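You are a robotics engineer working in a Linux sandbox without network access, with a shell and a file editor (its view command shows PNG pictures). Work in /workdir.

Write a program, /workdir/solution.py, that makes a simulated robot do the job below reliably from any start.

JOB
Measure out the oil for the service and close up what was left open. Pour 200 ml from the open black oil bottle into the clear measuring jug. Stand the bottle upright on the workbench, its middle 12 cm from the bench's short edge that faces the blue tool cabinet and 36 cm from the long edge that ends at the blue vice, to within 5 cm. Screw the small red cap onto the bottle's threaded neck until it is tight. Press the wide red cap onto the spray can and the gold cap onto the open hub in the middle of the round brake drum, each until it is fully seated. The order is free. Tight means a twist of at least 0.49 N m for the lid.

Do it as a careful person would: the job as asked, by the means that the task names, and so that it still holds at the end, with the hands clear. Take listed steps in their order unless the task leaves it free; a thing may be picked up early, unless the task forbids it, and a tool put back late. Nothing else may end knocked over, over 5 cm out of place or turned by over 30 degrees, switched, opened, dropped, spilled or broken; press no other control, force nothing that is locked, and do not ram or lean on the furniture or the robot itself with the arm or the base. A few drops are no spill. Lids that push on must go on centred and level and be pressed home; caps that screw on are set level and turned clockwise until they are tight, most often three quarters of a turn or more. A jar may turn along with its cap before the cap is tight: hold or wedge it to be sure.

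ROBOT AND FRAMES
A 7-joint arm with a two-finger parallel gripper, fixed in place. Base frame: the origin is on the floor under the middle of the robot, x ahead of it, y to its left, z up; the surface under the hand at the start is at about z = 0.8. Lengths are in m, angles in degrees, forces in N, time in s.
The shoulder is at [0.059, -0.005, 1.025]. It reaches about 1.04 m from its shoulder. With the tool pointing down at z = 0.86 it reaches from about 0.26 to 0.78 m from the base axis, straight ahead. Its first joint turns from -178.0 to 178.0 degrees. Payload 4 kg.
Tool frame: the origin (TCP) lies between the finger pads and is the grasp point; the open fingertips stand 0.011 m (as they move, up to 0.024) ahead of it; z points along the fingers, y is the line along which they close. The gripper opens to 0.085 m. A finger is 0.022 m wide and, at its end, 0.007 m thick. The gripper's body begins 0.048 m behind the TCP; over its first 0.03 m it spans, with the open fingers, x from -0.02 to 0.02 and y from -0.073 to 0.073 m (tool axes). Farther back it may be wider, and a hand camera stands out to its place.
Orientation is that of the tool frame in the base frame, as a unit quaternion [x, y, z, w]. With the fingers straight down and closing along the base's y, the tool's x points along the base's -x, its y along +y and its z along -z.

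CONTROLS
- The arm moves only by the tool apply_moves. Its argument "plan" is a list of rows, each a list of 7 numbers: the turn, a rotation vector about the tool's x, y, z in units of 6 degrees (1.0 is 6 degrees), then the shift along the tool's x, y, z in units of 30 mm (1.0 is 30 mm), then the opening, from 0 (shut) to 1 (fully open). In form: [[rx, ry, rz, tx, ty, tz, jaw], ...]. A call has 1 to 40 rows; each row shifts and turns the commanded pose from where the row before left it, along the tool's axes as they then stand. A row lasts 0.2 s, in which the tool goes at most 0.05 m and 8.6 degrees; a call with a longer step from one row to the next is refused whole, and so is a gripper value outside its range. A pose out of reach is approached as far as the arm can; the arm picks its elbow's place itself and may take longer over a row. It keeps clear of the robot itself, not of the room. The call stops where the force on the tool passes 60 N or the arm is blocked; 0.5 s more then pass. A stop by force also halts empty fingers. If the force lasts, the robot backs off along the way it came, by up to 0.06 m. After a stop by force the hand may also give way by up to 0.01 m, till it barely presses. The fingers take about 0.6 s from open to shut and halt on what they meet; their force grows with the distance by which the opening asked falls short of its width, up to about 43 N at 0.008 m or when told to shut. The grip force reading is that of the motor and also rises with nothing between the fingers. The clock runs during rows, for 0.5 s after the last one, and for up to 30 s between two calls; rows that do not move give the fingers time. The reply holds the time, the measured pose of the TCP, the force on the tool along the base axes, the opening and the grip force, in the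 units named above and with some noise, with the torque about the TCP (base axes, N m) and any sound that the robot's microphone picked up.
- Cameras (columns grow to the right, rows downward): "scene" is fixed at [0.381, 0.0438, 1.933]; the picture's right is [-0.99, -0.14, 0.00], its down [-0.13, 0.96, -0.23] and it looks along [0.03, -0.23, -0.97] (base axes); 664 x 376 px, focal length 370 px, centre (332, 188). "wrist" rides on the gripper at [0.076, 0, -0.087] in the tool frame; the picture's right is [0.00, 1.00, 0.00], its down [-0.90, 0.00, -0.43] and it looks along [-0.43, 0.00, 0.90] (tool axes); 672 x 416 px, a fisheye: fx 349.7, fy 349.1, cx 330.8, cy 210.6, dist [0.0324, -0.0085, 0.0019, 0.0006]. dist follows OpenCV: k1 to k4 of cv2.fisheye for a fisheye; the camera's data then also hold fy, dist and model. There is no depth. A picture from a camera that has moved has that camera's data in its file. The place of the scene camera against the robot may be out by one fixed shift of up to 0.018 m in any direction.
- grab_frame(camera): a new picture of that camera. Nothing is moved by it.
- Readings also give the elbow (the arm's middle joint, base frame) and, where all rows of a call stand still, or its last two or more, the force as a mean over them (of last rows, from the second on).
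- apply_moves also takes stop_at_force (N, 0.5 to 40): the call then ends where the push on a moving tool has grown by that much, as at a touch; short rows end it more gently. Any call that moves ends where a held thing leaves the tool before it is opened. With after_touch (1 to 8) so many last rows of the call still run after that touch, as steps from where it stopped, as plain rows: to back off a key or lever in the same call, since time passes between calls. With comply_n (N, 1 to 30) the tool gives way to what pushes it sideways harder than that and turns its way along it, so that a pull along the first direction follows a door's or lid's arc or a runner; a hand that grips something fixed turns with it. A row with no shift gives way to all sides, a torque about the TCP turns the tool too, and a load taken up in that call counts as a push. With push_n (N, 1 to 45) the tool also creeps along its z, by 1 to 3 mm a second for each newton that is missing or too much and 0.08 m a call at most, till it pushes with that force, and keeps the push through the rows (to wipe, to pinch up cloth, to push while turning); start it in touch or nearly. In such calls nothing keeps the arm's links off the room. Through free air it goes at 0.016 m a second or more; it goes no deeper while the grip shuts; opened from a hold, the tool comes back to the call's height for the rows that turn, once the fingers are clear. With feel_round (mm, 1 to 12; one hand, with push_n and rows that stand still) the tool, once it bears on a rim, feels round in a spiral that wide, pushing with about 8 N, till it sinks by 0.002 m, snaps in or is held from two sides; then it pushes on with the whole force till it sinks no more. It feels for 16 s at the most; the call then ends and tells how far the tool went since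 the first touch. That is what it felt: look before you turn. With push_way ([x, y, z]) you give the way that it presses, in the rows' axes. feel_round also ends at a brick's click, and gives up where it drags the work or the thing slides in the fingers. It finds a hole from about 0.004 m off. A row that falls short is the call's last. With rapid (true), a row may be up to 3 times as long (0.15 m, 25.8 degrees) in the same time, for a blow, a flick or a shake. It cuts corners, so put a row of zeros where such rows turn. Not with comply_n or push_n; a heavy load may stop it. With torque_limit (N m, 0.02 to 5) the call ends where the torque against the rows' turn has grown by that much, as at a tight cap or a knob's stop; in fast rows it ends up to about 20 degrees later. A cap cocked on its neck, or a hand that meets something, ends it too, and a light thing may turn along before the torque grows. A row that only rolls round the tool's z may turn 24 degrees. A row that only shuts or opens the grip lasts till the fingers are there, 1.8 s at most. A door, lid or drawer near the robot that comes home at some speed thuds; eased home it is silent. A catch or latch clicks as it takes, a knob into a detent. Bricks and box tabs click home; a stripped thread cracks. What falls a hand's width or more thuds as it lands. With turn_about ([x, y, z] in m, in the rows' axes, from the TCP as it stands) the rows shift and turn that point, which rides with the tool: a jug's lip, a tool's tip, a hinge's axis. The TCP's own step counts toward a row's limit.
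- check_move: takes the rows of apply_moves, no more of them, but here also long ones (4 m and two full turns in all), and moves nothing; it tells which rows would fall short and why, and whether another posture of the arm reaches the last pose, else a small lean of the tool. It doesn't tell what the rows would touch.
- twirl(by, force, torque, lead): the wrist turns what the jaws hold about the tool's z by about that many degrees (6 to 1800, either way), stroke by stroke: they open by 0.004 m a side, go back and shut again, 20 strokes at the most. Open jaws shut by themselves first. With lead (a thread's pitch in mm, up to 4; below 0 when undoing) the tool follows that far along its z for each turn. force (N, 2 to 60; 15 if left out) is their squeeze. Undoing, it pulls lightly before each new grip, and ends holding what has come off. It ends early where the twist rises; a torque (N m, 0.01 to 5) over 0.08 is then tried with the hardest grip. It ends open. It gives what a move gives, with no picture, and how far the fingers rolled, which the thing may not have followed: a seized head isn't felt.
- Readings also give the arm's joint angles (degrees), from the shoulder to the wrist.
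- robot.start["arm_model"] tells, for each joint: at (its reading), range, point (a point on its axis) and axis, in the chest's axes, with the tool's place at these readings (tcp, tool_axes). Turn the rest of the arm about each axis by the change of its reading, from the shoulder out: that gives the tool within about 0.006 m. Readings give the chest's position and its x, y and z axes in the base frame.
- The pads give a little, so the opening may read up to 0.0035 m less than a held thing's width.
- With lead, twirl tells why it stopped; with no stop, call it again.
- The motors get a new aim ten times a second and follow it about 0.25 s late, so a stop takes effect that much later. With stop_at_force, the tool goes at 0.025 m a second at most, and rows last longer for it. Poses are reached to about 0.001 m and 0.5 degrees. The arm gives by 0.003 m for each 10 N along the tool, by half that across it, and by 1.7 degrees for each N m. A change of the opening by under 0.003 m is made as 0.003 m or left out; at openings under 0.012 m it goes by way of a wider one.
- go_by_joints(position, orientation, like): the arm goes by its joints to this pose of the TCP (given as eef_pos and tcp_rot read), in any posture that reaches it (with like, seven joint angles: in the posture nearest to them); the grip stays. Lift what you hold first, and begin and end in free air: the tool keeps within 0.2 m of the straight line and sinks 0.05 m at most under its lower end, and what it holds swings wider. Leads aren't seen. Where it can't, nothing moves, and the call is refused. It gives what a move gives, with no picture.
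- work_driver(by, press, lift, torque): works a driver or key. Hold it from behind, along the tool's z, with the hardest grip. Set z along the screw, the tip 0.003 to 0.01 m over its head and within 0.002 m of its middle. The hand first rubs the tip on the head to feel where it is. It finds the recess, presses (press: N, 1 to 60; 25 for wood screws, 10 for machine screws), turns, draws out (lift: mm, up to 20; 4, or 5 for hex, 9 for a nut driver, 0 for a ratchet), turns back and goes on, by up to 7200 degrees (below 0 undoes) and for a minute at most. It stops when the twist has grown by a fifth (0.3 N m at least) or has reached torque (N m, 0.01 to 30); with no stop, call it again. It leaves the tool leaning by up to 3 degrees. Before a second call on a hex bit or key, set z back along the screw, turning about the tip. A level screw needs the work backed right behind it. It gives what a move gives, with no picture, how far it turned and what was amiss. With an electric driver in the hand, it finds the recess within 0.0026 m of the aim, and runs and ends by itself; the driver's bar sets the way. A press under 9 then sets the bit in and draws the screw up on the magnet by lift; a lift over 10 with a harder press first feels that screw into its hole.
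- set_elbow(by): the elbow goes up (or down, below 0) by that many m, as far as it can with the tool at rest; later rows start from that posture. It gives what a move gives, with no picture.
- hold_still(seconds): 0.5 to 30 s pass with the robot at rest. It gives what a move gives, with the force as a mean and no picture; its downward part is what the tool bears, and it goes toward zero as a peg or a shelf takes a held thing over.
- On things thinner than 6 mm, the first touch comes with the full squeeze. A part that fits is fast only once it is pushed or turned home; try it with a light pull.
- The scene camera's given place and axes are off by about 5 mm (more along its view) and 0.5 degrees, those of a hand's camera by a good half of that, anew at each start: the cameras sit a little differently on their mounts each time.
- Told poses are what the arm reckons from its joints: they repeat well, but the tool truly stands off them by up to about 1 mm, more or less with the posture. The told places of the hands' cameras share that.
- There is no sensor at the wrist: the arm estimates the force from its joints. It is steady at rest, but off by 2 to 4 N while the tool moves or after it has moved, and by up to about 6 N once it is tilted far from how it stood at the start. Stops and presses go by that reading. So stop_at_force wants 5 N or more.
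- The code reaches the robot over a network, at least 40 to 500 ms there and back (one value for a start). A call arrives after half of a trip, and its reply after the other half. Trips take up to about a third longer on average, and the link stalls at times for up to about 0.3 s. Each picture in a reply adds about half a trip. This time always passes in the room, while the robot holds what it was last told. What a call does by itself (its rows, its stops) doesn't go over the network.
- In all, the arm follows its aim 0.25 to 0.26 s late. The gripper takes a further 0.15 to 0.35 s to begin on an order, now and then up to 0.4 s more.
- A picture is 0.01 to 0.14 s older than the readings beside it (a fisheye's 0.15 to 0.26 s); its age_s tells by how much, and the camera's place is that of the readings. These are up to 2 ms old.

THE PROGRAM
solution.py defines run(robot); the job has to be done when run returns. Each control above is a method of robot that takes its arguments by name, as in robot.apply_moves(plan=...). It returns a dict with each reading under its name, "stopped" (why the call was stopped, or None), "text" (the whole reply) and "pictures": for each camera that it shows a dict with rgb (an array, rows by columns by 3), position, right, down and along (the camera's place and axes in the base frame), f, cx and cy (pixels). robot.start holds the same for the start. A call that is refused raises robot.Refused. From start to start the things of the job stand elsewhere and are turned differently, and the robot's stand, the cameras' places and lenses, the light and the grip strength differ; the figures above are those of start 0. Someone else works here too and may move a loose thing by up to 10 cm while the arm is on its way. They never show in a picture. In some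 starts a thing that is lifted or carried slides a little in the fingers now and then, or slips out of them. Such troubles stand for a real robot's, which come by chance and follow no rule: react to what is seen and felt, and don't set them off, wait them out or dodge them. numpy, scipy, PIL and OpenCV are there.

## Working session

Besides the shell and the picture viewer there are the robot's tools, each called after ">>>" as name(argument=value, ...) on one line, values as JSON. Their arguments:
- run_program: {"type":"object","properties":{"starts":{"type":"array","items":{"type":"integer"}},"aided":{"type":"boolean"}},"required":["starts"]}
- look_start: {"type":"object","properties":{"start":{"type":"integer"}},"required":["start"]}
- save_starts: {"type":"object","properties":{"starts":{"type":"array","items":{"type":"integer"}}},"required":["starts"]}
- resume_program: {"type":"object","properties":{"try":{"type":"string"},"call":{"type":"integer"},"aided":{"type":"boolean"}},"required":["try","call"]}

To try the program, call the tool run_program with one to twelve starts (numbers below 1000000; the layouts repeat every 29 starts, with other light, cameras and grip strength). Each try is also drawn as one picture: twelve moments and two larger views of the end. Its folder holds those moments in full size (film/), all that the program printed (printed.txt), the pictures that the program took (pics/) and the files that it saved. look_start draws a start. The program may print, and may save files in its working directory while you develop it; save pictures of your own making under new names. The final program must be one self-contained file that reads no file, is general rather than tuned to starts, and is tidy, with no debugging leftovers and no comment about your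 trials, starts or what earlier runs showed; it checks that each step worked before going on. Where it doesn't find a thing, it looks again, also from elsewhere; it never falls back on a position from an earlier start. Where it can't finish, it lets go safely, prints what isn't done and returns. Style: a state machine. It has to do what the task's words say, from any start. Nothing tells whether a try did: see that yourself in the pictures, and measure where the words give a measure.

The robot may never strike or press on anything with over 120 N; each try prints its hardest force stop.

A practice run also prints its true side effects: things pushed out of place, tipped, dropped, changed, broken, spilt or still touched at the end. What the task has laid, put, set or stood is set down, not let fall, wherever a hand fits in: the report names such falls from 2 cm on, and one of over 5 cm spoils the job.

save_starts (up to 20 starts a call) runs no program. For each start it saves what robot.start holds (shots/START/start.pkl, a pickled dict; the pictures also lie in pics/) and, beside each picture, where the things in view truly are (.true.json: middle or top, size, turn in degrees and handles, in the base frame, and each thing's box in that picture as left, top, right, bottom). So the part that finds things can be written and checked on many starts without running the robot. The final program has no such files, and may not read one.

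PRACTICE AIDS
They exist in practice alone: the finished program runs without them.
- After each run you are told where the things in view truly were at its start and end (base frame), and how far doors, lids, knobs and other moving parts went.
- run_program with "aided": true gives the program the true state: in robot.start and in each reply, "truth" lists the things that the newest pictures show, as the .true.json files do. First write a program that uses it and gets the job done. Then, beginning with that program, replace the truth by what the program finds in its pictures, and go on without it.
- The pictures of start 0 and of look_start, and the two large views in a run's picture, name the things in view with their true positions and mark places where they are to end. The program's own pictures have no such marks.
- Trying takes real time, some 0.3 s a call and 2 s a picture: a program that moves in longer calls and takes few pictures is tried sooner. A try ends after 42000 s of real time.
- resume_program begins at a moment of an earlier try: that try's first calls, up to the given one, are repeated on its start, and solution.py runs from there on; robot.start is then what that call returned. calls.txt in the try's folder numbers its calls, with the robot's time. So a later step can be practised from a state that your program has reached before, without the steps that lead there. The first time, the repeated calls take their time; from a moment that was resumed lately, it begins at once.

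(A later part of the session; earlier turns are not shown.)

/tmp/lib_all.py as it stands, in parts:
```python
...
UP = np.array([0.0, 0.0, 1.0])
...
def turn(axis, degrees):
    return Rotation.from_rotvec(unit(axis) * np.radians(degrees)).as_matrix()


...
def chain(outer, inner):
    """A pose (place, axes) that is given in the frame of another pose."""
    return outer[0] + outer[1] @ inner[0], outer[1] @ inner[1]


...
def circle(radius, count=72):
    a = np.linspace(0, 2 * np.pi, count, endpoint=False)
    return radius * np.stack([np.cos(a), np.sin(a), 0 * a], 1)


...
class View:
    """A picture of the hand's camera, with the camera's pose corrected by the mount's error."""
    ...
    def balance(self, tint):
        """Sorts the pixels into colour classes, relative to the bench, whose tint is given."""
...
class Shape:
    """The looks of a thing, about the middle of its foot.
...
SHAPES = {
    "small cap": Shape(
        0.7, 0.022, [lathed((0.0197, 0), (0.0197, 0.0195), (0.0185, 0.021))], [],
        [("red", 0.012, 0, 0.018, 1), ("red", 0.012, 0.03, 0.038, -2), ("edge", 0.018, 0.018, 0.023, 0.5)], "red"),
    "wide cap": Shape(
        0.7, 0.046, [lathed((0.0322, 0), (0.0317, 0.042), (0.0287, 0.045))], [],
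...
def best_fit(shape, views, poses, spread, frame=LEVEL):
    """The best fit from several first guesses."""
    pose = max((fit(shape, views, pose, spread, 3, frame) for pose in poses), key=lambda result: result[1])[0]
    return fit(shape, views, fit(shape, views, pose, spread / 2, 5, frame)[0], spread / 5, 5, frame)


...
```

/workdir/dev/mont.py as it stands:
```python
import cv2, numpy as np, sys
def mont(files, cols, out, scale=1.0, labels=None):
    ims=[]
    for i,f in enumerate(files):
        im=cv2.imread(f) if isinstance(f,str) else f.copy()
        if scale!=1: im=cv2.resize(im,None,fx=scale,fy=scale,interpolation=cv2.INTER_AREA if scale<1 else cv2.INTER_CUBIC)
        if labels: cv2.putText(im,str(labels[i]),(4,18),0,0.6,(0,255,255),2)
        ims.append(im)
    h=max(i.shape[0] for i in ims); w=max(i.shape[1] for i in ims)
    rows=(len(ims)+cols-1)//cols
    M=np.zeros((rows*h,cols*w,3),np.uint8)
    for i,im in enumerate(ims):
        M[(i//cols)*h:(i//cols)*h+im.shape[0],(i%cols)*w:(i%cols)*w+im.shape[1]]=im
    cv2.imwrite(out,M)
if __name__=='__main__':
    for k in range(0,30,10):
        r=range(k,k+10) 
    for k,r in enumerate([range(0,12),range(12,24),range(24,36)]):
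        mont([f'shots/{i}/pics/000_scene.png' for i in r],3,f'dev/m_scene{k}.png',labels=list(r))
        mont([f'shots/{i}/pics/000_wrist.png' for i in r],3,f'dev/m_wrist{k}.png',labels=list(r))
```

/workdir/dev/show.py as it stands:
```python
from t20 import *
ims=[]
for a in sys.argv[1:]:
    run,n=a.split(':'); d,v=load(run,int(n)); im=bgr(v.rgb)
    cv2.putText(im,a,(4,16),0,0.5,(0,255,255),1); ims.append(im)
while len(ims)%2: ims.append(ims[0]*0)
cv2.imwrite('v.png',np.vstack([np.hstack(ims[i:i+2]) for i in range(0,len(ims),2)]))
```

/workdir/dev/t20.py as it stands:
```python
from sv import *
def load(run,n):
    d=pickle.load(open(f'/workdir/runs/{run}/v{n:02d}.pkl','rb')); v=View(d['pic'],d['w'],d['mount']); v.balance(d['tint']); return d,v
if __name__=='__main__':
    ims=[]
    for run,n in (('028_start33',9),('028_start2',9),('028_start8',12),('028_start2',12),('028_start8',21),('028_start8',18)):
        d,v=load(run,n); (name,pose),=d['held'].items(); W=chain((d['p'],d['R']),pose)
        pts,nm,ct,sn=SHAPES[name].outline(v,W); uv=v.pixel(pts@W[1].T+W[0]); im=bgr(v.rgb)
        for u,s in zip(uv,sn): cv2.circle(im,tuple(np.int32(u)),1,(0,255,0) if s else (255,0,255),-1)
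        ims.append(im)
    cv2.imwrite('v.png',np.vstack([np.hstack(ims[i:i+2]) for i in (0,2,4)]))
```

```bash
cd /workdir; cat runs/033_start15/log.txt | grep -v -E "^ +(tilt|Fy|z) " | tail -64
```

```text
trial 20 0 0 0 F [-2.4  1.1 11.8] T [ 0.02 -0.19  0.03] [163. 395. 232.] [162. 396. 112.] 1
      T   21    6    2   21   31   45   44   44   43   55   60   44   21   49   mean8 45
    yaw   -1   -1   -2   -2   -2   -2   -3   -3   -5   -6   -7   -9  -11  -13 
    rel  -53  -55  -56  -57  -59  -61  -62  -63  -63  -64  -64  -64  -64  -65 
   slip  -52  -52  -52  -52  -52  -52  -52  -51  -51  -51  -50  -50  -50  -51 
     Fx   -3   -3   -4   -4   -4   -4   -5   -4   -3   -5   -5   -5   -5   -6 
      x  163  162  162  162  162  161  161  161  162  161  161  161  161  161 
trial 28 0 0 0 F [-3.5  2.7 19.9] T [-0.02 -0.31  0.18] [164. 396. 232.] [163. 396. 112.] 1
      T   51   63   64   42   60   61   81   63   60   70   56   70   61   54   mean8 64
    yaw    0   -1   -1   -1   -3   -4   -5   -7   -8   -9  -10  -12  -13  -13 
    rel  -65  -66  -67  -67  -67  -67  -68  -68  -68  -68  -68  -68  -68  -68 
   slip  -63  -64  -63  -61  -60  -60  -60  -60  -59  -58  -57  -57  -56  -54 
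     Fx   -5   -5   -6   -6   -5   -6   -8   -7   -6   -7   -7   -6   -5   -6 
      x  163  163  163  163  162  162  162  161  161  161  161  162  162  161 
trial 20 3 0 0 F [-2.  -0.6 18.4] T [ 0.15  0.83 -0.21] [161. 395. 232.] [161. 394. 111.] 0
      T   39   64   66   37   47   71   69   77   70   74   69   83   72   63   mean8 72
    yaw   -1   -3   -4   -6   -8   -8  -10  -11  -13  -14  -15  -15  -16  -15 
    rel  -68  -68  -68  -69  -68  -70  -70  -70  -69  -70  -70  -70  -69  -70 
   slip  -68  -68  -67  -68  -67  -67  -67  -66  -65  -65  -64  -62  -60  -58 
     Fx   -2   -6   -7   -8   -7   -9   -9  -10  -10   -9   -7   -8   -7   -7 
      x  161  160  160  159  159  159  158  158  159  158  159  159  159  160 
trial 20 3 3 0 F [-6.4  0.2  8.2] T [ 0.1   0.7  -0.05] [162. 395. 231.] [162. 394. 112.] 0
      T   11   58   67   77   76   70   69   69   61   47   38   37   16   32   mean8 46
    yaw   -1   -2   -4   -6   -8  -10  -11  -13  -15  -17  -19  -21  -23  -25 
    rel  -70  -70  -70  -70  -69  -69  -70  -70  -70  -70  -69  -69  -69  -69 
   slip  -69  -69  -69  -69  -68  -68  -68  -68  -68  -68  -67  -66  -67  -66 
     Fx   -7   -9   -8   -8  -10   -9  -10   -9  -10   -8  -10   -9   -9   -9 
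      x  161  161  160  160  160  161  160  160  160  160  160  160  160  160 
trial 20 5 3 0 F [-7.1  1.1 16.7] T [ 0.13  1.09 -0.06] [161. 395. 231.] [162. 395. 112.] 0
      T   51   83   76   73   74   66   83   71   77   69   62   66   53   65   mean8 68
    yaw   -1   -2   -2   -3   -4   -6   -6   -6   -6   -6   -6   -6   -6   -6 
    rel  -70  -71  -72  -74  -74  -74  -74  -74  -74  -74  -74  -74  -74  -74 
   slip  -70  -70  -69  -70  -69  -69  -67  -65  -63  -61  -59  -57  -54  -53 
     Fx   -8   -8  -10   -9   -9  -10   -7   -6   -9   -9   -8   -7   -6   -8 
      x  161  160  160  160  160  160  161  161  161  162  162  162  162  162 
trial 28 4 3 0 F [-5.3  2.3 25.9] T [-0.02  0.79  0.13] [163. 396. 232.] [162. 397. 112.] 1
      T   15   62   82   83   88   83   97   83   84   82   63   75   58   50   mean8 74
    yaw   -2   -2   -2   -3   -3   -4   -5   -7   -7   -7   -6   -6   -6   -7 
    rel  -74  -74  -76  -76  -77  -77  -77  -76  -76  -77  -77  -77  -77  -76 
   slip  -74  -73  -74  -73  -72  -70  -69  -68  -66  -66  -62  -60  -58  -56 
     Fx   -5   -7  -10  -10   -9  -12  -11  -11  -11  -11   -9  -10   -8   -9 
      x  162  161  161  161  161  160  160  160  160  160  161  162  162  161 
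trial 14 4 2 0 F [-4.4 -1.5  9. ] T [0.05 1.15 0.25] [161. 394. 232.] [162. 394. 111.] 0
      T   32   35   42   65   68   66   78   69   69   49   55   34   34   50   mean8 55
    yaw   -1   -3   -5   -6   -8  -10  -12  -14  -16  -18  -20  -23  -25  -26 
    rel  -77  -76  -76  -77  -77  -77  -77  -77  -77  -77  -77  -76  -76  -77 
   slip  -76  -75  -75  -76  -76  -76  -76  -75  -76  -76  -76  -75  -75  -76 
     Fx   -6   -8   -9  -10   -9   -8  -10  -10   -9   -9  -10  -10   -9   -8 
      x  161  160  159  159  159  159  159  159  159  159  159  158  159  159 
trial 20 4 2 4 F [-5.3 -1.8  8.3] T [-0.25  1.21  0.02] [161. 396. 232.] [162. 395. 112.] 0
      T   17   14    6   10   20   33   50   43   40   50   47   44   51   61   mean8 48
    yaw   -2   -4   -6   -8  -10  -12  -13  -15  -17  -19  -21  -23  -25  -27 
    rel  -77  -76  -76  -76  -76  -76  -77  -77  -77  -76  -77  -77  -77  -76 
   slip  -77  -77  -76  -77  -77  -77  -77  -77  -77  -76  -77  -76  -77  -76 
     Fx   -6   -7   -7   -9   -7   -8   -9  -10  -11   -9  -10   -9   -6   -9 
      x  161  160  159  159  159  159  159  159  159  159  158  158  159  159 
trial 20 4 2 -4 F [-5.4  3.8 16.5] T [ 0.1   0.94 -0.08] [161. 395. 231.] [161. 395. 112.] 0
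      T   57   87  100   87   93   67   59   74   70   67   71   62   63   63   mean8 66
    yaw   -1   -2   -2   -4   -5   -7   -8   -8   -9  -10  -11  -11  -11  -11 
    rel  -77  -77  -77  -77  -77  -76  -77  -77  -77  -77  -76  -76  -76  -76 
   slip  -77  -76  -75  -74  -73  -72  -72  -70  -69  -68  -66  -64  -62  -60 
     Fx   -5   -6   -7   -9   -8   -8   -9  -10  -10  -11  -10  -10   -8   -7 
      x  161  160  161  159  159  159  159  159  158  158  159  160  160  160 
```

```bash
cd /workdir; grep -v "roll " runs/029_start23/log.txt | cut -c1-220; 
```

```text
   0.0 #0 survey survey (real 0)
  27.3   v06 survey {'drum': [0.806, -0.001], 'bottle': [0.374, 0.316], 'jug': [0.403, 0.447], 'can': [0.629, 0.366], 'wide cap': [0.83, 0.26], 'gold cap': [0.629, -0.009], 'small cap': [0.53, 0.11]} missed []
  27.3 #18 choose survey (real 34)
  27.3 #18 take_cap gold cap (real 34)
  39.9   v07 spot gold cap moved 0.8 q [1.05 1.05 0.2  0.17 0.19] tilt 0 err [-1.2 -0.1] true tilt 0
  45.4   v08 spot gold cap moved 0.8 q [1.17 1.17 0.18 0.09 0.09] tilt 0 err [-0.6 -0.6] true tilt 0
  53.2      take ['gold cap'] -> 35 w 0.0495 33.0 z 0.8856 lean 15
  53.2 #28 set_cap gold cap (real 58)
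  58.1   v09 refit gold cap [-0.1  0.   0.4] 0.4 w 0.0495 err [0.5 0.8 0. ] tilt 0 model 0.3
  58.1   v09 spot drum moved 1.0 q [1.02 1.02 0.1  0.07 0.06] tilt 0 err [-1.1 -0.6] true tilt 0
  60.9    #35 apply_moves {'stop_at_force': 7} [0.8076, -0.0018, 0.9028] F [1.7, 1.2, 2.4] w 0.0488 stopped in row 4: the force on the tool changed by as much as was asked; the commanded pose now lies on the row's line, 
  62.5    #36 apply_moves {'push_n': 10, 'feel_round': 6} [0.8079, -0.0005, 0.903] F [-1.4, -10.9, 9.1] w 0.0488 the tool went since the first touch: [0.0003, 0.0014, 0.0]
  79.7 TROUBLE the gold cap does not go onto its seat
  79.7 #36 recover gold cap (real 106)
  84.3 #40 put_down gold cap (real 113)
  89.8    #43 apply_moves {'stop_at_force': 7} [0.6268, 0.0478, 0.8466] F [1.3, -1.4, 1.0] w 0.0469 stopped in row 4: the force on the tool changed by as much as was asked; the commanded pose now lies on the row's line, 
  92.8      set_down ['gold cap'] ->  w 0.0851 0.0 z 0.8465 lean 15
  99.1 #48 survey gold cap (real 127)
 121.0   v15 survey {'drum': [0.806, -0.001], 'bottle': [0.373, 0.316], 'jug': [0.402, 0.449], 'can': [0.629, 0.366], 'wide cap': [0.83, 0.26], 'gold cap': [0.627, 0.051], 'small cap': [0.529, 0.11]} missed []
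 121.0 #66 choose survey (real 153)
 121.0 #66 take_cap wide cap (real 153)
 130.2   v16 spot wide cap moved 0.4 q [1.27 1.27 0.14 0.04 0.15] tilt 0 err [-0.5 -0.5] true tilt 0
 135.4   v17 spot wide cap moved 0.6 q [1.4  1.4  0.06 0.11 0.13] tilt 0 err [-0.3 -1.1] true tilt 0
 142.2    #76 apply_moves {} [0.8319, 0.2587, 0.8841] F [0.8, -0.3, -1.2] w 0.0564 stopped in row 4: the held thing left the tool; the commanded pose is now the measured one
 144.1 TROUBLE a move fell short: stopped in row 4: the held thing left the tool; the commanded pose is now the measured one
 144.1 #76 recover wide cap (real 173)
 149.6 #80 survey wide cap (real 177)
 175.1   v23 survey {'drum': [0.806, -0.001], 'bottle': [0.373, 0.316], 'jug': [0.403, 0.449], 'can': [0.629, 0.366], 'wide cap': [0.882, 0.272], 'gold cap': [0.627, 0.05], 'small cap': [0.53, 0.11]} missed []
 175.1 #99 choose survey (real 204)
 175.1 #99 take_bottle oil (real 204)
 185.1   v24 spot bottle moved 0.8 q [1.09 1.09 1.09 1.09 0.36] tilt 0 err [ 0.  -0.3] true tilt 0
 198.8   v25 spot bottle moved 2.0 q [1.35 1.35 1.35 0.22 1.35] tilt 0 err [-1.9  0. ] true tilt 0
 212.1      take ['bottle', 0.02] -> 2 w 0.0554 35.0 z 0.9746 lean 70
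 212.1 #114 measure oil (real 237)
 225.7   v26 refit bottle [-40.1   0.9  -7.6] 3.0 w 0.0502 err [  8.2   6.9 -20.1] tilt 14 model 2.7
 225.7   v26 spot jug moved 0.9 q [0.49 0.5  0.18 0.2  0.24] tilt 0 err [-1.3  0.9] true tilt 0
 225.7   v26 OIL 0.0
 225.7 #120 stand_bottle bottle (real 268)
 225.7 #120 put_down bottle (real 268)
 235.7   v27 refit bottle [-18.7  -1.4  29.3] 7.5 w 0.0472 err [-6.5 -2.1  2. ] tilt 12 model 7.5
 238.7   v28 refit bottle [-3.   0.6  5.5] 1.2 w 0.0472 err [-15.3   1.5   4.5] tilt 9 model 1.1
 240.8    #130 apply_moves {'stop_at_force': 7} [0.4133, 0.2596, 0.9898] F [0.0, 2.5, -6.3] w 0.0472 stopped in row 6: the force on the tool changed by as much as was asked; the commanded pose now lies on the row's line,
 243.9      set_down ['bottle'] ->  w 0.0851 0.0 z 0.9899 lean 76
 246.7 #132 choose bottle (real 297)
 246.7 #132 take_cap small cap (real 297)
 258.0   v29 spot small cap moved 0.3 q [1.19 1.19 0.28 0.27 0.18] tilt 0 err [-0.3  0.4] true tilt 0
 258.0   v29 spot bottle moved 32.3 q [0.15 1.29 1.27 1.29 0.43] tilt 0 err [-0.7 -0.3] true tilt 0
 263.5   v30 spot small cap moved 1.4 q [1.24 1.24 0.35 0.07 0.13] tilt 0 err [ 0.2 -1. ] true tilt 0
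 271.2      take ['small cap'] -> 17 w 0.0396 35.1 z 0.876 lean 0
 271.2 #145 set_cap small cap (real 318)
 278.0   v31 refit small cap [-0.7  0.9 -0.1] 1.7 w 0.0396 err [-1.1 -1.  -0.5] tilt 0 model 1.4
 278.0   v31 spot bottle moved 0.8 q [1.37 1.37 1.37 1.37 0.28] tilt 0 err [ 0.1 -0.3] true tilt 0
 280.7    #152 apply_moves {'stop_at_force': 7} [0.42, 0.2532, 1.0334] F [-0.2, 1.2, 3.9] w 0.0396 stopped in row 6: the force on the tool changed by as much as was asked; the commanded pose now lies on the row's line, a
 282.8 #152 run_down small cap (real 335)
 282.8    #153 apply_moves {'push_n': 18} [0.4212, 0.2528, 1.0288] F [1.6, 0.2, 17.8] w 0.0399 
 296.5 #158 wedge small cap (real 357)
 304.1   v33 spot bottle moved 1.8 q [0.77 0.77 0.77 0.38 0.33] tilt 0 err [-1.1 -0.6] true tilt 0
 334.4    #179 apply_moves {'push_n': 18.975} [0.4858, 0.0358, 1.0313] F [1.3, 0.5, 11.1] w 0.0396 
 365.2      tighten [] -> True w 0.0399 34.9 z 1.0531 lean 1
 373.3    #209 apply_moves {'stop_at_force': 7} [0.4513, 0.2522, 1.0328] F [-1.4, 1.1, -8.4] w 0.0396 stopped in row 6: the force on the tool changed by as much as was asked; the commanded pose now lies on the row's line
 376.6      set_down ['bottle'] ->  w 0.0848 0.1 z 1.0329 lean 0
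 379.1 #212 check_bottle small cap (real 508)
 385.1   v34 spot bottle moved 20.2 q [0.2  0.75 0.75 0.39 0.75] tilt 0 err [0.1 0.4] true tilt 0
 385.1 #215 choose small cap (real 513)
 385.1 #215 take_cap gold cap (real 513)
 389.0   v35 spot gold cap moved 0.6 q [1.09 1.09 0.19 0.28 0.18] tilt 0 err [-1.5 -0. ] true tilt 0
 394.3   v36 spot gold cap moved 0.9 q [1.11 1.11 0.15 0.21 0.12] tilt 0 err [-0.6 -0.2] true tilt 0
 402.0      take ['gold cap'] -> 35 w 0.0495 33.7 z 0.8854 lean 15
 402.0 #225 set_cap gold cap (real 528)
 407.2   v37 refit gold cap [-2.   0.4  5.2] 0.4 w 0.0492 err [ 1.   0.9 -0.1] tilt 1 model 0.6
 407.2   v37 spot drum moved 1.0 q [1.01 1.01 0.01 0.07 0.06] tilt 0 err [-1.  -0.6] true tilt 0
 410.2    #232 apply_moves {'stop_at_force': 7} [0.808, -0.0017, 0.9016] F [-0.3, 0.3, 2.1] w 0.0492 stopped in row 4: the force on the tool changed by as much as was asked; the commanded pose now lies on the row's line,
 412.0    #233 apply_moves {'push_n': 24} [0.807, -0.002, 0.8988] F [3.4, -0.2, 22.4] w 0.0492 heard: snap
 419.1 #236 check_cap gold cap (real 552)
 423.7   v38 spot gold cap moved 1.0 q [1.16 0.19 0.27 0.15 0.23] tilt 0 err [-1.9 -0.2] true tilt 0
 423.7 #239 choose gold cap (real 556)
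 423.7 #239 take_cap wide cap (real 556)
 427.8   v39 spot wide cap moved None q [0.67 0.67 0.26 0.14 0.16] tilt 0 err [6.7 2.3] true tilt 90
 433.6   v40 spot wide cap moved None q [0.7  0.7  0.17 0.21 0.18] tilt 0 err [6.7 2.3] true tilt 90
 441.2   v41 spot wide cap moved 6.1 q [0.72 0.72 0.29 0.2  0.18] tilt 0 err [1.  0.2] true tilt 90
 445.4   v42 spot wide cap moved None q [0.44 0.46 0.2  0.16 0.2 ] tilt 0 err [1.  0.2] true tilt 90
 449.5   v43 spot wide cap moved None q [0.68 0.68 0.29 0.13 0.18] tilt 0 err [1.  0.2] true tilt 90
 454.6   v44 spot wide cap moved 1.7 q [0.72 0.72 0.16 0.1  0.2 ] tilt 0 err [-0.1  1.4] true tilt 90
 459.1   v45 spot wide cap moved None q [0.47 0.47 0.21 0.28 0.17] tilt 0 err [-0.1  1.4] true tilt 90
 464.4   v46 spot wide cap moved None q [0.7  0.7  0.29 0.14 0.16] tilt 0 err [-0.1  1.4] true tilt 90
 469.6   v47 spot wide cap moved 0.4 q [0.72 0.72 0.15 0.11 0.18] tilt 0 err [-0.1  1.8] true tilt 90
 474.0   v48 spot wide cap moved None q [0.47 0.47 0.21 0.26 0.16] tilt 0 err [-0.1  1.8] true tilt 90
 479.4   v49 spot wide cap moved None q [0.69 0.69 0.26 0.14 0.18] tilt 0 err [-0.1  1.8] true tilt 90
 484.5   v50 spot wide cap moved 2.1 q [0.72 0.72 0.14 0.1  0.2 ] tilt 0 err [1.9 1.2] true tilt 90
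 488.2   v51 spot wide cap moved None q [0.45 0.48 0.23 0.25 0.16] tilt 0 err [1.9 1.2] true tilt 90
 492.8   v52 spot wide cap moved None q [0.68 0.68 0.27 0.13 0.16] tilt 0 err [1.9 1.2] true tilt 90
 498.0   v53 spot wide cap moved 0.8 q [0.73 0.73 0.15 0.11 0.19] tilt 0 err [1.2 0.8] true tilt 90
 498.0 TROUBLE the wide cap does not stay in place
 498.0 #284 recover wide cap (real 613)
 504.0 #288 survey wide cap (real 616)
 528.6   v59 survey {'bottle': [0.446, 0.271], 'jug': [0.402, 0.449], 'can': [0.63, 0.366], 'wide cap': [0.881, 0.273]} missed []
 528.6 #306 choose survey (real 637)
 528.6 #306 take_cap wide cap (real 637)
 536.6   v60 spot wide cap moved None q [0.69 0.69 0.27 0.14 0.15] tilt 0 err [6.4 2.6] true tilt 90
 541.8   v61 spot wide cap moved 6.6 q [0.72 0.72 0.16 0.09 0.18] tilt 0 err [-0.1  1.8] true tilt 90
 545.9   v62 spot wide cap moved None q [0.49 0.49 0.22 0.27 0.17] tilt 0 err [-0.1  1.8] true tilt 90
 550.5   v63 spot wide cap moved 2.1 q [0.7  0.7  0.28 0.12 0.18] tilt 0 err [1.9 1.1] true tilt 90
 555.2   v64 spot wide cap moved None q [0.45 0.46 0.23 0.18 0.19] tilt 0 err [1.9 1.1] true tilt 90
 559.8   v65 spot wide cap moved None q [0.68 0.68 0.28 0.15 0.17] tilt 0 err [1.9 1.1] true tilt 90
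 564.9   v66 spot wide cap moved 1.1 q [0.71 0.71 0.16 0.11 0.18] tilt 0 err [0.8 1.2] true tilt 90
 569.3   v67 spot wide cap moved None q [0.45 0.46 0.21 0.26 0.16] tilt 0 err [0.8 1.2] true tilt 90
 573.9   v68 spot wide cap moved 1.4 q [0.7  0.7  0.28 0.12 0.19] tilt 0 err [2.2 1.2] true tilt 90
 577.9   v69 spot wide cap moved None q [0.45 0.47 0.21 0.17 0.17] tilt 0 err [2.2 1.2] true tilt 90
 582.5   v70 spot wide cap moved None q [0.7  0.7  0.27 0.13 0.17] tilt 0 err [2.2 1.2] true tilt 90
 587.6   v71 spot wide cap moved 1.4 q [0.72 0.72 0.16 0.11 0.16] tilt 0 err [3.5 1.2] true tilt 90
 587.6 TROUBLE the wide cap does not stay in place
 587.6 #342 recover wide cap (real 680)
 593.3 #346 survey wide cap (real 683)
 617.1   v77 survey {'bottle': [0.446, 0.271], 'jug': [0.402, 0.449], 'can': [0.629, 0.366], 'wide cap': [0.882, 0.272]} missed []
 617.1 #364 choose survey (real 703)
 617.1 #364 take_cap wide cap (real 703)
 625.2   v78 spot wide cap moved None q [0.67 0.67 0.26 0.13 0.17] tilt 0 err [6.5 2.5] true tilt 90
 630.5   v79 spot wide cap moved 5.3 q [0.71 0.71 0.17 0.09 0.17] tilt 0 err [1.3 1.3] true tilt 90
 634.7   v80 spot wide cap moved None q [0.45 0.49 0.21 0.25 0.18] tilt 0 err [1.3 1.3] true tilt 90
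 639.5   v81 spot wide cap moved None q [0.69 0.69 0.28 0.13 0.17] tilt 0 err [1.3 1.3] true tilt 90
 644.6   v82 spot wide cap moved 0.4 q [0.72 0.72 0.16 0.13 0.19] tilt 0 err [1.5 1.6] true tilt 90
 648.4   v83 spot wide cap moved None q [0.46 0.47 0.24 0.25 0.18] tilt 0 err [1.5 1.6] true tilt 90
 653.7   v84 spot wide cap moved 0.4 q [0.71 0.71 0.27 0.13 0.17] tilt 0 err [1.9 1.4] true tilt 90
 657.8   v85 spot wide cap moved None q [0.44 0.47 0.21 0.17 0.19] tilt 0 err [1.9 1.4] true tilt 90
 661.7   v86 spot wide cap moved None q [0.7  0.7  0.27 0.14 0.17] tilt 0 err [1.9 1.4] true tilt 90
 666.9   v87 spot wide cap moved 1.5 q [0.72 0.72 0.26 0.1  0.22] tilt 0 err [0.4 1. ] true tilt 90
 670.7   v88 spot wide cap moved None q [0.45 0.48 0.19 0.24 0.17] tilt 0 err [0.4 1. ] true tilt 90
 675.3   v89 spot wide cap moved 1.9 q [0.71 0.71 0.28 0.14 0.16] tilt 0 err [2.2 1.7] true tilt 90
 675.3 TROUBLE the wide cap does not stay in place
 675.3 #400 recover wide cap (real 748)
 680.6 #404 survey wide cap (real 751)
 706.4   v95 survey {'bottle': [0.446, 0.271], 'jug': [0.402, 0.449], 'can': [0.63, 0.366], 'wide cap': [0.882, 0.272]} missed []
 706.4 #423 choose survey (real 774)
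 706.4 #423 take_cap wide cap (real 774)
 713.9   v96 spot wide cap moved None q [0.66 0.66 0.26 0.15 0.14] tilt 0 err [7.1 2.1] true tilt 90
 719.1   v97 spot wide cap moved 3.2 q [0.7  0.7  0.15 0.1  0.15] tilt 0 err [3.9 1.7] true tilt 90
 724.2   v98 spot wide cap moved None q [0.46 0.48 0.21 0.26 0.17] tilt 0 err [3.9 1.7] true tilt 90
 728.8   v99 spot wide cap moved None q [0.67 0.67 0.25 0.14 0.17] tilt 0 err [3.9 1.7] true tilt 90
 733.9   v100 spot wide cap moved 0.4 q [0.71 0.71 0.15 0.13 0.19] tilt 0 err [4.1 1.3] true tilt 90
 737.6   v101 spot wide cap moved None q [0.46 0.49 0.21 0.27 0.18] tilt 0 err [4.1 1.3] true tilt 90
 742.3   v102 spot wide cap moved None q [0.69 0.69 0.26 0.13 0.18] tilt 0 err [4.1 1.3] true tilt 90
 747.5   v103 spot wide cap moved 2.9 q [0.71 0.71 0.15 0.11 0.2 ] tilt 0 err [1.2 1.7] true tilt 90
 751.2   v104 spot wide cap moved None q [0.44 0.48 0.2  0.26 0.17] tilt 0 err [1.2 1.7] true tilt 90
 755.7   v105 spot wide cap moved None q [0.7  0.7  0.28 0.14 0.15] tilt 0 err [1.2 1.7] true tilt 90
 760.9   v106 spot wide cap moved 1.6 q [0.72 0.72 0.14 0.09 0.18] tilt 0 err [-0.4  1.3] true tilt 90
 764.7   v107 spot wide cap moved None q [0.48 0.48 0.21 0.25 0.17] tilt 0 err [-0.4  1.3] true tilt 90
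 769.2   v108 spot wide cap moved 2.4 q [0.7  0.7  0.29 0.15 0.16] tilt 0 err [2.1 1.4] true tilt 90
 769.2 TROUBLE the wide cap does not stay in place
 769.2 #462 recover wide cap (real 819)
 775.3 #466 survey wide cap (real 822)
 800.9   v114 survey {'bottle': [0.446, 0.271], 'jug': [0.402, 0.448], 'can': [0.629, 0.366], 'wide cap': [0.881, 0.273]} missed []
 800.9 #485 choose survey (real 843)
 800.9 #485 finish survey (real 843)
 805.5 end: calls 486 real 845 s cpu 67 todo ['wide cap'] failures {'gold cap': 1, 'wide cap': 5}
```

```bash
cd /workdir/dev; grep -h "refit bottle" ../runs/02[89]_*/log.txt | cut -c1-150; python3 show.py 029_start23:26 029_start23:27 029_start0:$(grep "refit bottle" ../runs/029_start0/log.txt | head -1 | sed 's/.*v\([0-9]*\) refit.*/\1/') 029_start23:40
```

```text
 173.5   v19 refit bottle [-1.   1.4 -1.4] 0.2 w 0.0552 err [ 1.4 -0.3  0.7] tilt 0 model 0.2
 177.6   v20 refit bottle [-0.1 -0.  -0.2] 0.1 w 0.0552 err [ 0.6 -1.3 -0.1] tilt 1 model 0.3
 200.0   v20 refit bottle [1.4 0.3 1.6] 1.1 w 0.0556 err [-2.4  0.2  0.1] tilt 0 model 0.7
 203.6   v21 refit bottle [ 0.2  0.3 -0.8] 0.5 w 0.0556 err [-1.8  0.1 -0.7] tilt 1 model 0.6
 192.6   v19 refit bottle [0.6 1.5 0.8] 1.2 w 0.0557 err [-1.3 -1.5  0.1] tilt 0 model 1.1
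 196.2   v20 refit bottle [-0.   0.1  0.3] 0.1 w 0.0557 err [-2.  -1.5  0.1] tilt 1 model 0.1
 146.0   v22 refit bottle [-1.3  0.7  0.1] 0.7 w 0.0558 err [0.9 1.  1.6] tilt 0 model 0.5
 149.4   v23 refit bottle [ 0.1  0.3 -0.5] 0.3 w 0.0558 err [1.9 0.4 0.6] tilt 0 model 0.3
 225.7   v26 refit bottle [-40.1   0.9  -7.6] 3.0 w 0.0502 err [  8.2   6.9 -20.1] tilt 14 model 2.7
 235.7   v27 refit bottle [-18.7  -1.4  29.3] 7.5 w 0.0472 err [-6.5 -2.1  2. ] tilt 12 model 7.5
 238.7   v28 refit bottle [-3.   0.6  5.5] 1.2 w 0.0472 err [-15.3   1.5   4.5] tilt 9 model 1.1
 200.5   v25 refit bottle [-7.3  0.2  2.7] 0.6 w 0.0555 err [1.1 0.8 7.3] tilt 0 model 0.5
 204.9   v26 refit bottle [-0.3  0.3  0.3] 0.1 w 0.0555 err [1.2 0.7 8. ] tilt 1 model 0.2
```

View /workdir/dev/v.png

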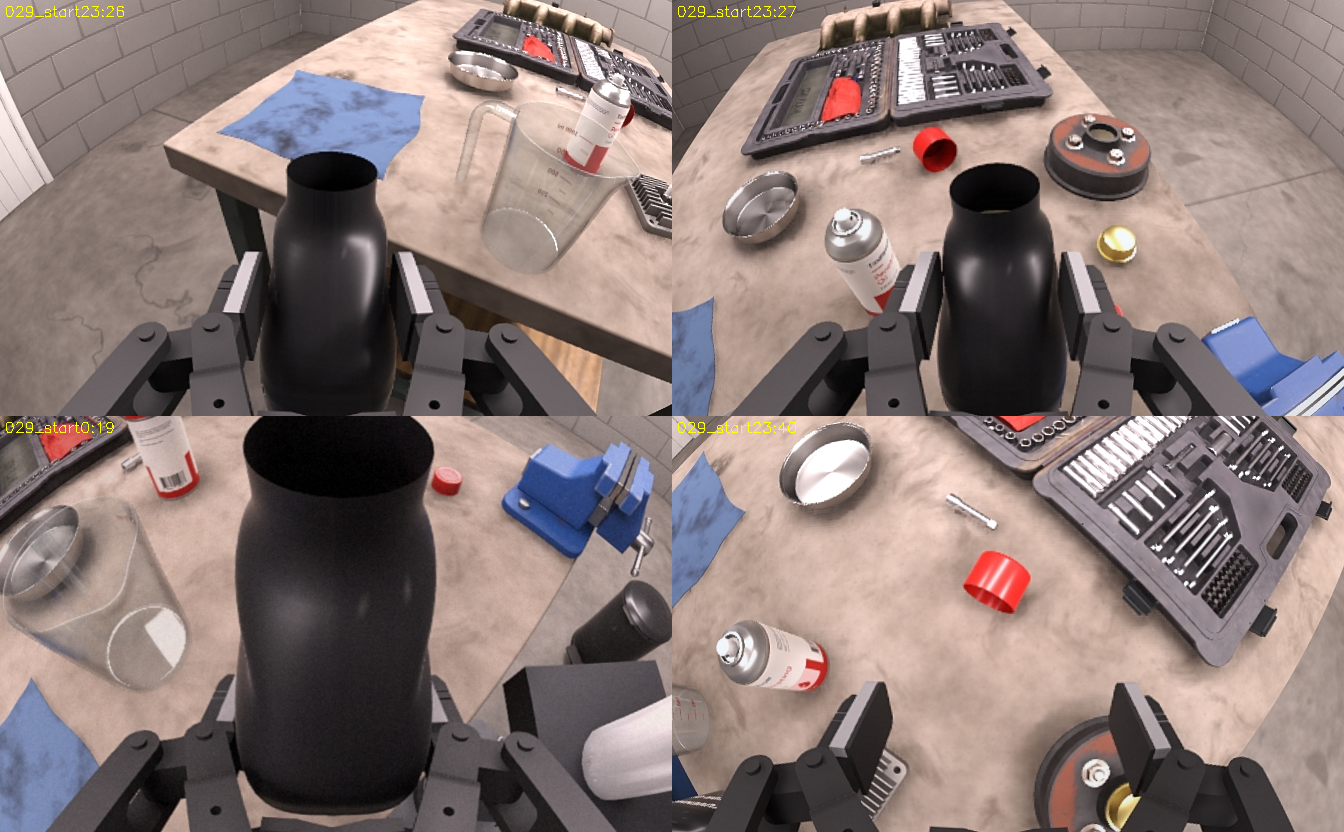

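```bash
cd /workdir/dev; cat sv.py lib.py | head -60; cat > t29.py <<'EOF'
from t20 import *
import glob,time
def refit(name,view,tool,held,width):
    shape=SHAPES[name]
    shape = Shape(shape.sure, shape.height, shape.parts, [], colour=shape.colour)
    view.free=np.ones_like(view.free)
    slide=0.011
    guesses = [chain(tool, (held[0] + slide * way[[0, 2, 1]], held[1])) for way in (np.zeros(3), *circle(1, 6))]
    found=[]
    for spin in (0.5,7):
        found.append(best_fit(shape,[view],guesses,np.array([slide,0.001,slide,0.3,spin,0]),tool[1]))
    down=tool[1].T@-UP
    wide=[chain(tool,chain((np.zeros(3),turn([0,1,0],s)),(held[0]-d*held[1][:,2],held[1]))) for s in (-20,-10,0,10,20) for d in (0,0.02,0.04,0.06)]
    found.append(best_fit(shape,[view],wide,np.array([slide,0.001,slide,0.3,7,0]),tool[1]))
    return found
for f in sorted(glob.glob('/workdir/runs/02[6-9]_*/v*.pkl')):
    d=pickle.load(open(f,'rb'))
    if 'bottle' not in (d.get('held') or {}) or not d['truth'] or 'bottle' not in d['truth']: continue
    v=View(d['pic'],d['w'],d['mount']); v.balance(d['tint']); t=d['truth']['bottle']
    held=d['held']['bottle']
    if 'start23' in f: held=pickle.load(open('/workdir/runs/029_start23/v26.pkl','rb'))['held']['bottle']
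    t0=time.time(); r=refit('bottle',v,(d['p'],d['R']),held,d['w'])
    print(f[14:-4],'true tilt',t['tilt'],' | '.join('q %.2f err %s tilt %.1f'%(q,(1e3*(np.array(t['centre'])-P[0]-0.1115*P[1][:,2])).round(0),np.degrees(np.arccos(min(1,P[1][2,2])))) for P,q in r),'%.1fs'%(time.time()-t0))
EOF
OMP_NUM_THREADS=1 python3 t29.py
```

```text
from lib import *
from mont import mont
import os
loadlib(globals(),['x_truth.py'])
def survey(run):
    i=int(run.split('start')[1]); D=pickle.load(open(f'/workdir/runs/{run}/data.pkl','rb'))
    vs=[View(d['pic']) for d in D]
    m=find_mount(vs); return i,vs,m
def bgr(a): return np.ascontiguousarray(np.clip(a,0,255).astype(np.uint8)[...,::-1])
RUNS=['008_start0']+['010_start%d'%k for k in (1,2,6,8,15,17,21,23)]+['024_start%d'%k for k in (119,123,127,132,134,141,142,144)]
_old=survey
def survey(run):
    f=f'/tmp/mount_{run}.npy'; i=int(run.split('start')[1]); D=pickle.load(open(f'/workdir/runs/{run}/data.pkl','rb'))
    vs=[View(d['pic']) for d in D]
    if not os.path.exists(f): np.save(f,find_mount(vs))
    m=np.load(f); [v.correct(m) for v in vs]; t=bench_tint(vs); [v.balance(t) for v in vs]
    return i,vs,m
def over(v,shape,pose,size=330,k=None,c=None):
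    pts,nm,ct,sn=shape.outline(v,pose); pts=pts[sn]; uv=v.pixel(pts@pose[1].T+pose[0])
    if c is None:
        al=v.pixel(np.concatenate(shape.parts+shape.rims)@pose[1].T+pose[0]); c=(al.min(0)+al.max(0))/2; k=size/(np.ptp(al,axis=0).max()*1.25)
    A=np.array([[k,0,size/2-k*c[0]],[0,k,size/2-k*c[1]]])
    im=cv2.warpAffine(bgr(v.rgb),A,(size,size),flags=cv2.INTER_CUBIC)
    for u in uv: cv2.circle(im,tuple(np.int32(np.round((A@[*u,1])*16))),14,(0,255,0),-1,cv2.LINE_AA,4)
    return im
def close(run,names,mount=None):
    D=[pickle.load(open(f'/workdir/runs/{run}/{n}.pkl','rb')) for n in names]
    return [View(d['pic'],d.get('w',0.085),np.zeros(6) if mount is None else mount) for d in D]
import glob,pickle,json,sys,time
def loadlib(g,extra=()):
    src=''.join(open(f).read() for f in sorted(glob.glob('/workdir/dev/p[0-9]_*.py'))+list(extra))
    open('/tmp/lib_all.py','w').write(src)
    exec(compile(src,'/tmp/lib_all.py','exec'),g)
class Still:
    class Refused(Exception): pass
    def __init__(s,i): s.start=pickle.load(open(f'/workdir/shots/{i}/start.pkl','rb'))
import numpy as np
from scipy.spatial.transform import Rotation as _R
class Dry(Still):
    """kinematics-only stand-in"""
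    def __init__(s,i,K):
        super().__init__(i); s.kin=K(s.start); s.q=np.radians(s.start['joint angles']); s.w=0.085; s.t=0; s.log=[]; s.sync()
    def sync(s):
        p,R=s.kin.forward(s.q)[:2]; s.p,s.R=p[0],R[0]
    def rep(s,stopped=None):
        s.log.append(s.q.copy())
        return {'time':s.t,'eef_pos':s.p.tolist(),'tcp_rot':_R.from_matrix(s.R).as_quat().tolist(),'joint angles':np.degrees(s.q).tolist(),'gripper_width':s.w,'grasp_force':0,'stopped':stopped,'text':'','force':[0,0,0],'mean force':[0,0,0],'torque':[0,0,0],'pictures':{}}
    def go_by_joints(s,position,orientation,like): s.q=np.radians(like); s.sync(); s.t+=3; return s.rep()
    def hold_still(s,seconds): s.t+=seconds; return s.rep()
    def grab_frame(s,camera): r=s.rep(); r['pictures']=s.start['pictures']; return r
    def _go(s,plan):
        q,p,R=s.q,s.p,s.R
        for r in plan:
            p=p+R@np.array(r[3:6])*0.03; R=R@_R.from_rotvec(np.array(r[:3])*6,degrees=True).as_matrix()
            q2,ok=s.kin.inverse(p,R,q,10)
            if not ok[0]: return q,False
            q=q2[0]
        return q,True
    def check_move(s,plan): return {'text':'every row is in reach' if s._go(plan)[1] else 'would fall short'}
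    def apply_moves(s,plan,**k):
028_start8/v15 true tilt 6 q 0.83 err [-4. -5.  2.] tilt 2.2 | q 0.98 err [-1. -0.  1.] tilt 6.1 | q 0.97 err [-1. -0.  1.] tilt 6.4 0.2s
028_start8/v16 true tilt 6 q 0.77 err [-5. -7.  2.] tilt 1.2 | q 0.97 err [-1. -1.  1.] tilt 6.5 | q 0.97 err [-1. -1.  1.] tilt 6.5 0.2s
028_start8/v17 true tilt 11 q 0.60 err [ -9. -15.   5.] tilt 1.3 | q 0.91 err [-1. -3.  1.] tilt 10.7 | q 0.89 err [-0. -1.  1.] tilt 12.2 0.2s
028_start8/v18 true tilt 15 q 0.56 err [ -8. -11.   4.] tilt 2.2 | q 0.83 err [-3. -4.  2.] tilt 13.1 | q 0.86 err [-2. -1.  1.] tilt 15.1 0.2s
029_start0/v19 true tilt 0 q 0.59 err [ 1. -1.  9.] tilt 0.5 | q 0.84 err [ 1. -0.  1.] tilt 0.2 | q 0.84 err [ 1. -0.  1.] tilt 0.2 0.2s
029_start0/v20 true tilt 1 q 0.85 err [ 1. -1. -0.] tilt 0.3 | q 0.84 err [ 1. -1. -0.] tilt 0.3 | q 0.84 err [ 1. -1. -0.] tilt 0.3 0.2s
029_start1/v20 true tilt 0 q 0.68 err [-2.  0.  0.] tilt 0.7 | q 0.69 err [-5.  0. -0.] tilt 1.9 | q 0.69 err [-5.  0. -0.] tilt 1.9 0.2s
029_start1/v21 true tilt 1 q 0.54 err [-1.  0.  7.] tilt 0.3 | q 0.64 err [-2.  0. -1.] tilt 0.6 | q 0.64 err [-2.  0. -1.] tilt 0.6 0.2s
029_start12/v19 true tilt 0 q 0.70 err [-1. -1.  0.] tilt 1.1 | q 0.74 err [-1. -2.  0.] tilt 1.2 | q 0.74 err [-1. -2.  0.] tilt 1.2 0.2s
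029_start12/v20 true tilt 1 q 0.75 err [-2. -1.  0.] tilt 0.1 | q 0.75 err [-2. -1.  0.] tilt 0.1 | q 0.75 err [-2. -1.  0.] tilt 0.1 0.2s
029_start15/v22 true tilt 0 q 0.67 err [1. 1. 2.] tilt 0.5 | q 0.71 err [-2.  1.  2.] tilt 1.8 | q 0.72 err [-2.  2.  2.] tilt 1.6 0.2s
029_start15/v23 true tilt 0 q 0.70 err [2. 0. 1.] tilt 0.3 | q 0.72 err [-0.  1.  1.] tilt 1.4 | q 0.72 err [-0.  1.  1.] tilt 1.4 0.2s
029_start23/v26 true tilt 14 q 0.50 err [  7.   7. -18.] tilt 1.3 | q 0.55 err [  8.   7. -20.] tilt 2.7 | q 0.93 err [ 1.  3. -1.] tilt 16.4 0.2s
029_start23/v27 true tilt 12 q 0.38 err [ -9.  -0. -27.] tilt 3.8 | q 0.58 err [  2.  -4. -25.] tilt 9.2 | q 0.96 err [ 4. -5. -2.] tilt 13.9 0.2s
029_start23/v28 true tilt 9 q 0.30 err [-11.  -3. -42.] tilt 5.6 | q 0.26 err [ -9.   0. -53.] tilt 14.0 | q 0.88 err [-15.   0.   3.] tilt 1.1 0.2s
029_start9/v25 true tilt 0 q 0.62 err [1. 1. 7.] tilt 0.5 | q 0.61 err [1. 1. 7.] tilt 0.8 | q 0.62 err [1. 1. 7.] tilt 0.7 0.2s
029_start9/v26 true tilt 1 q 0.63 err [1. 1. 8.] tilt 0.2 | q 0.63 err [1. 1. 8.] tilt 0.3 | q 0.63 err [1. 1. 8.] tilt 0.3 0.2s
```

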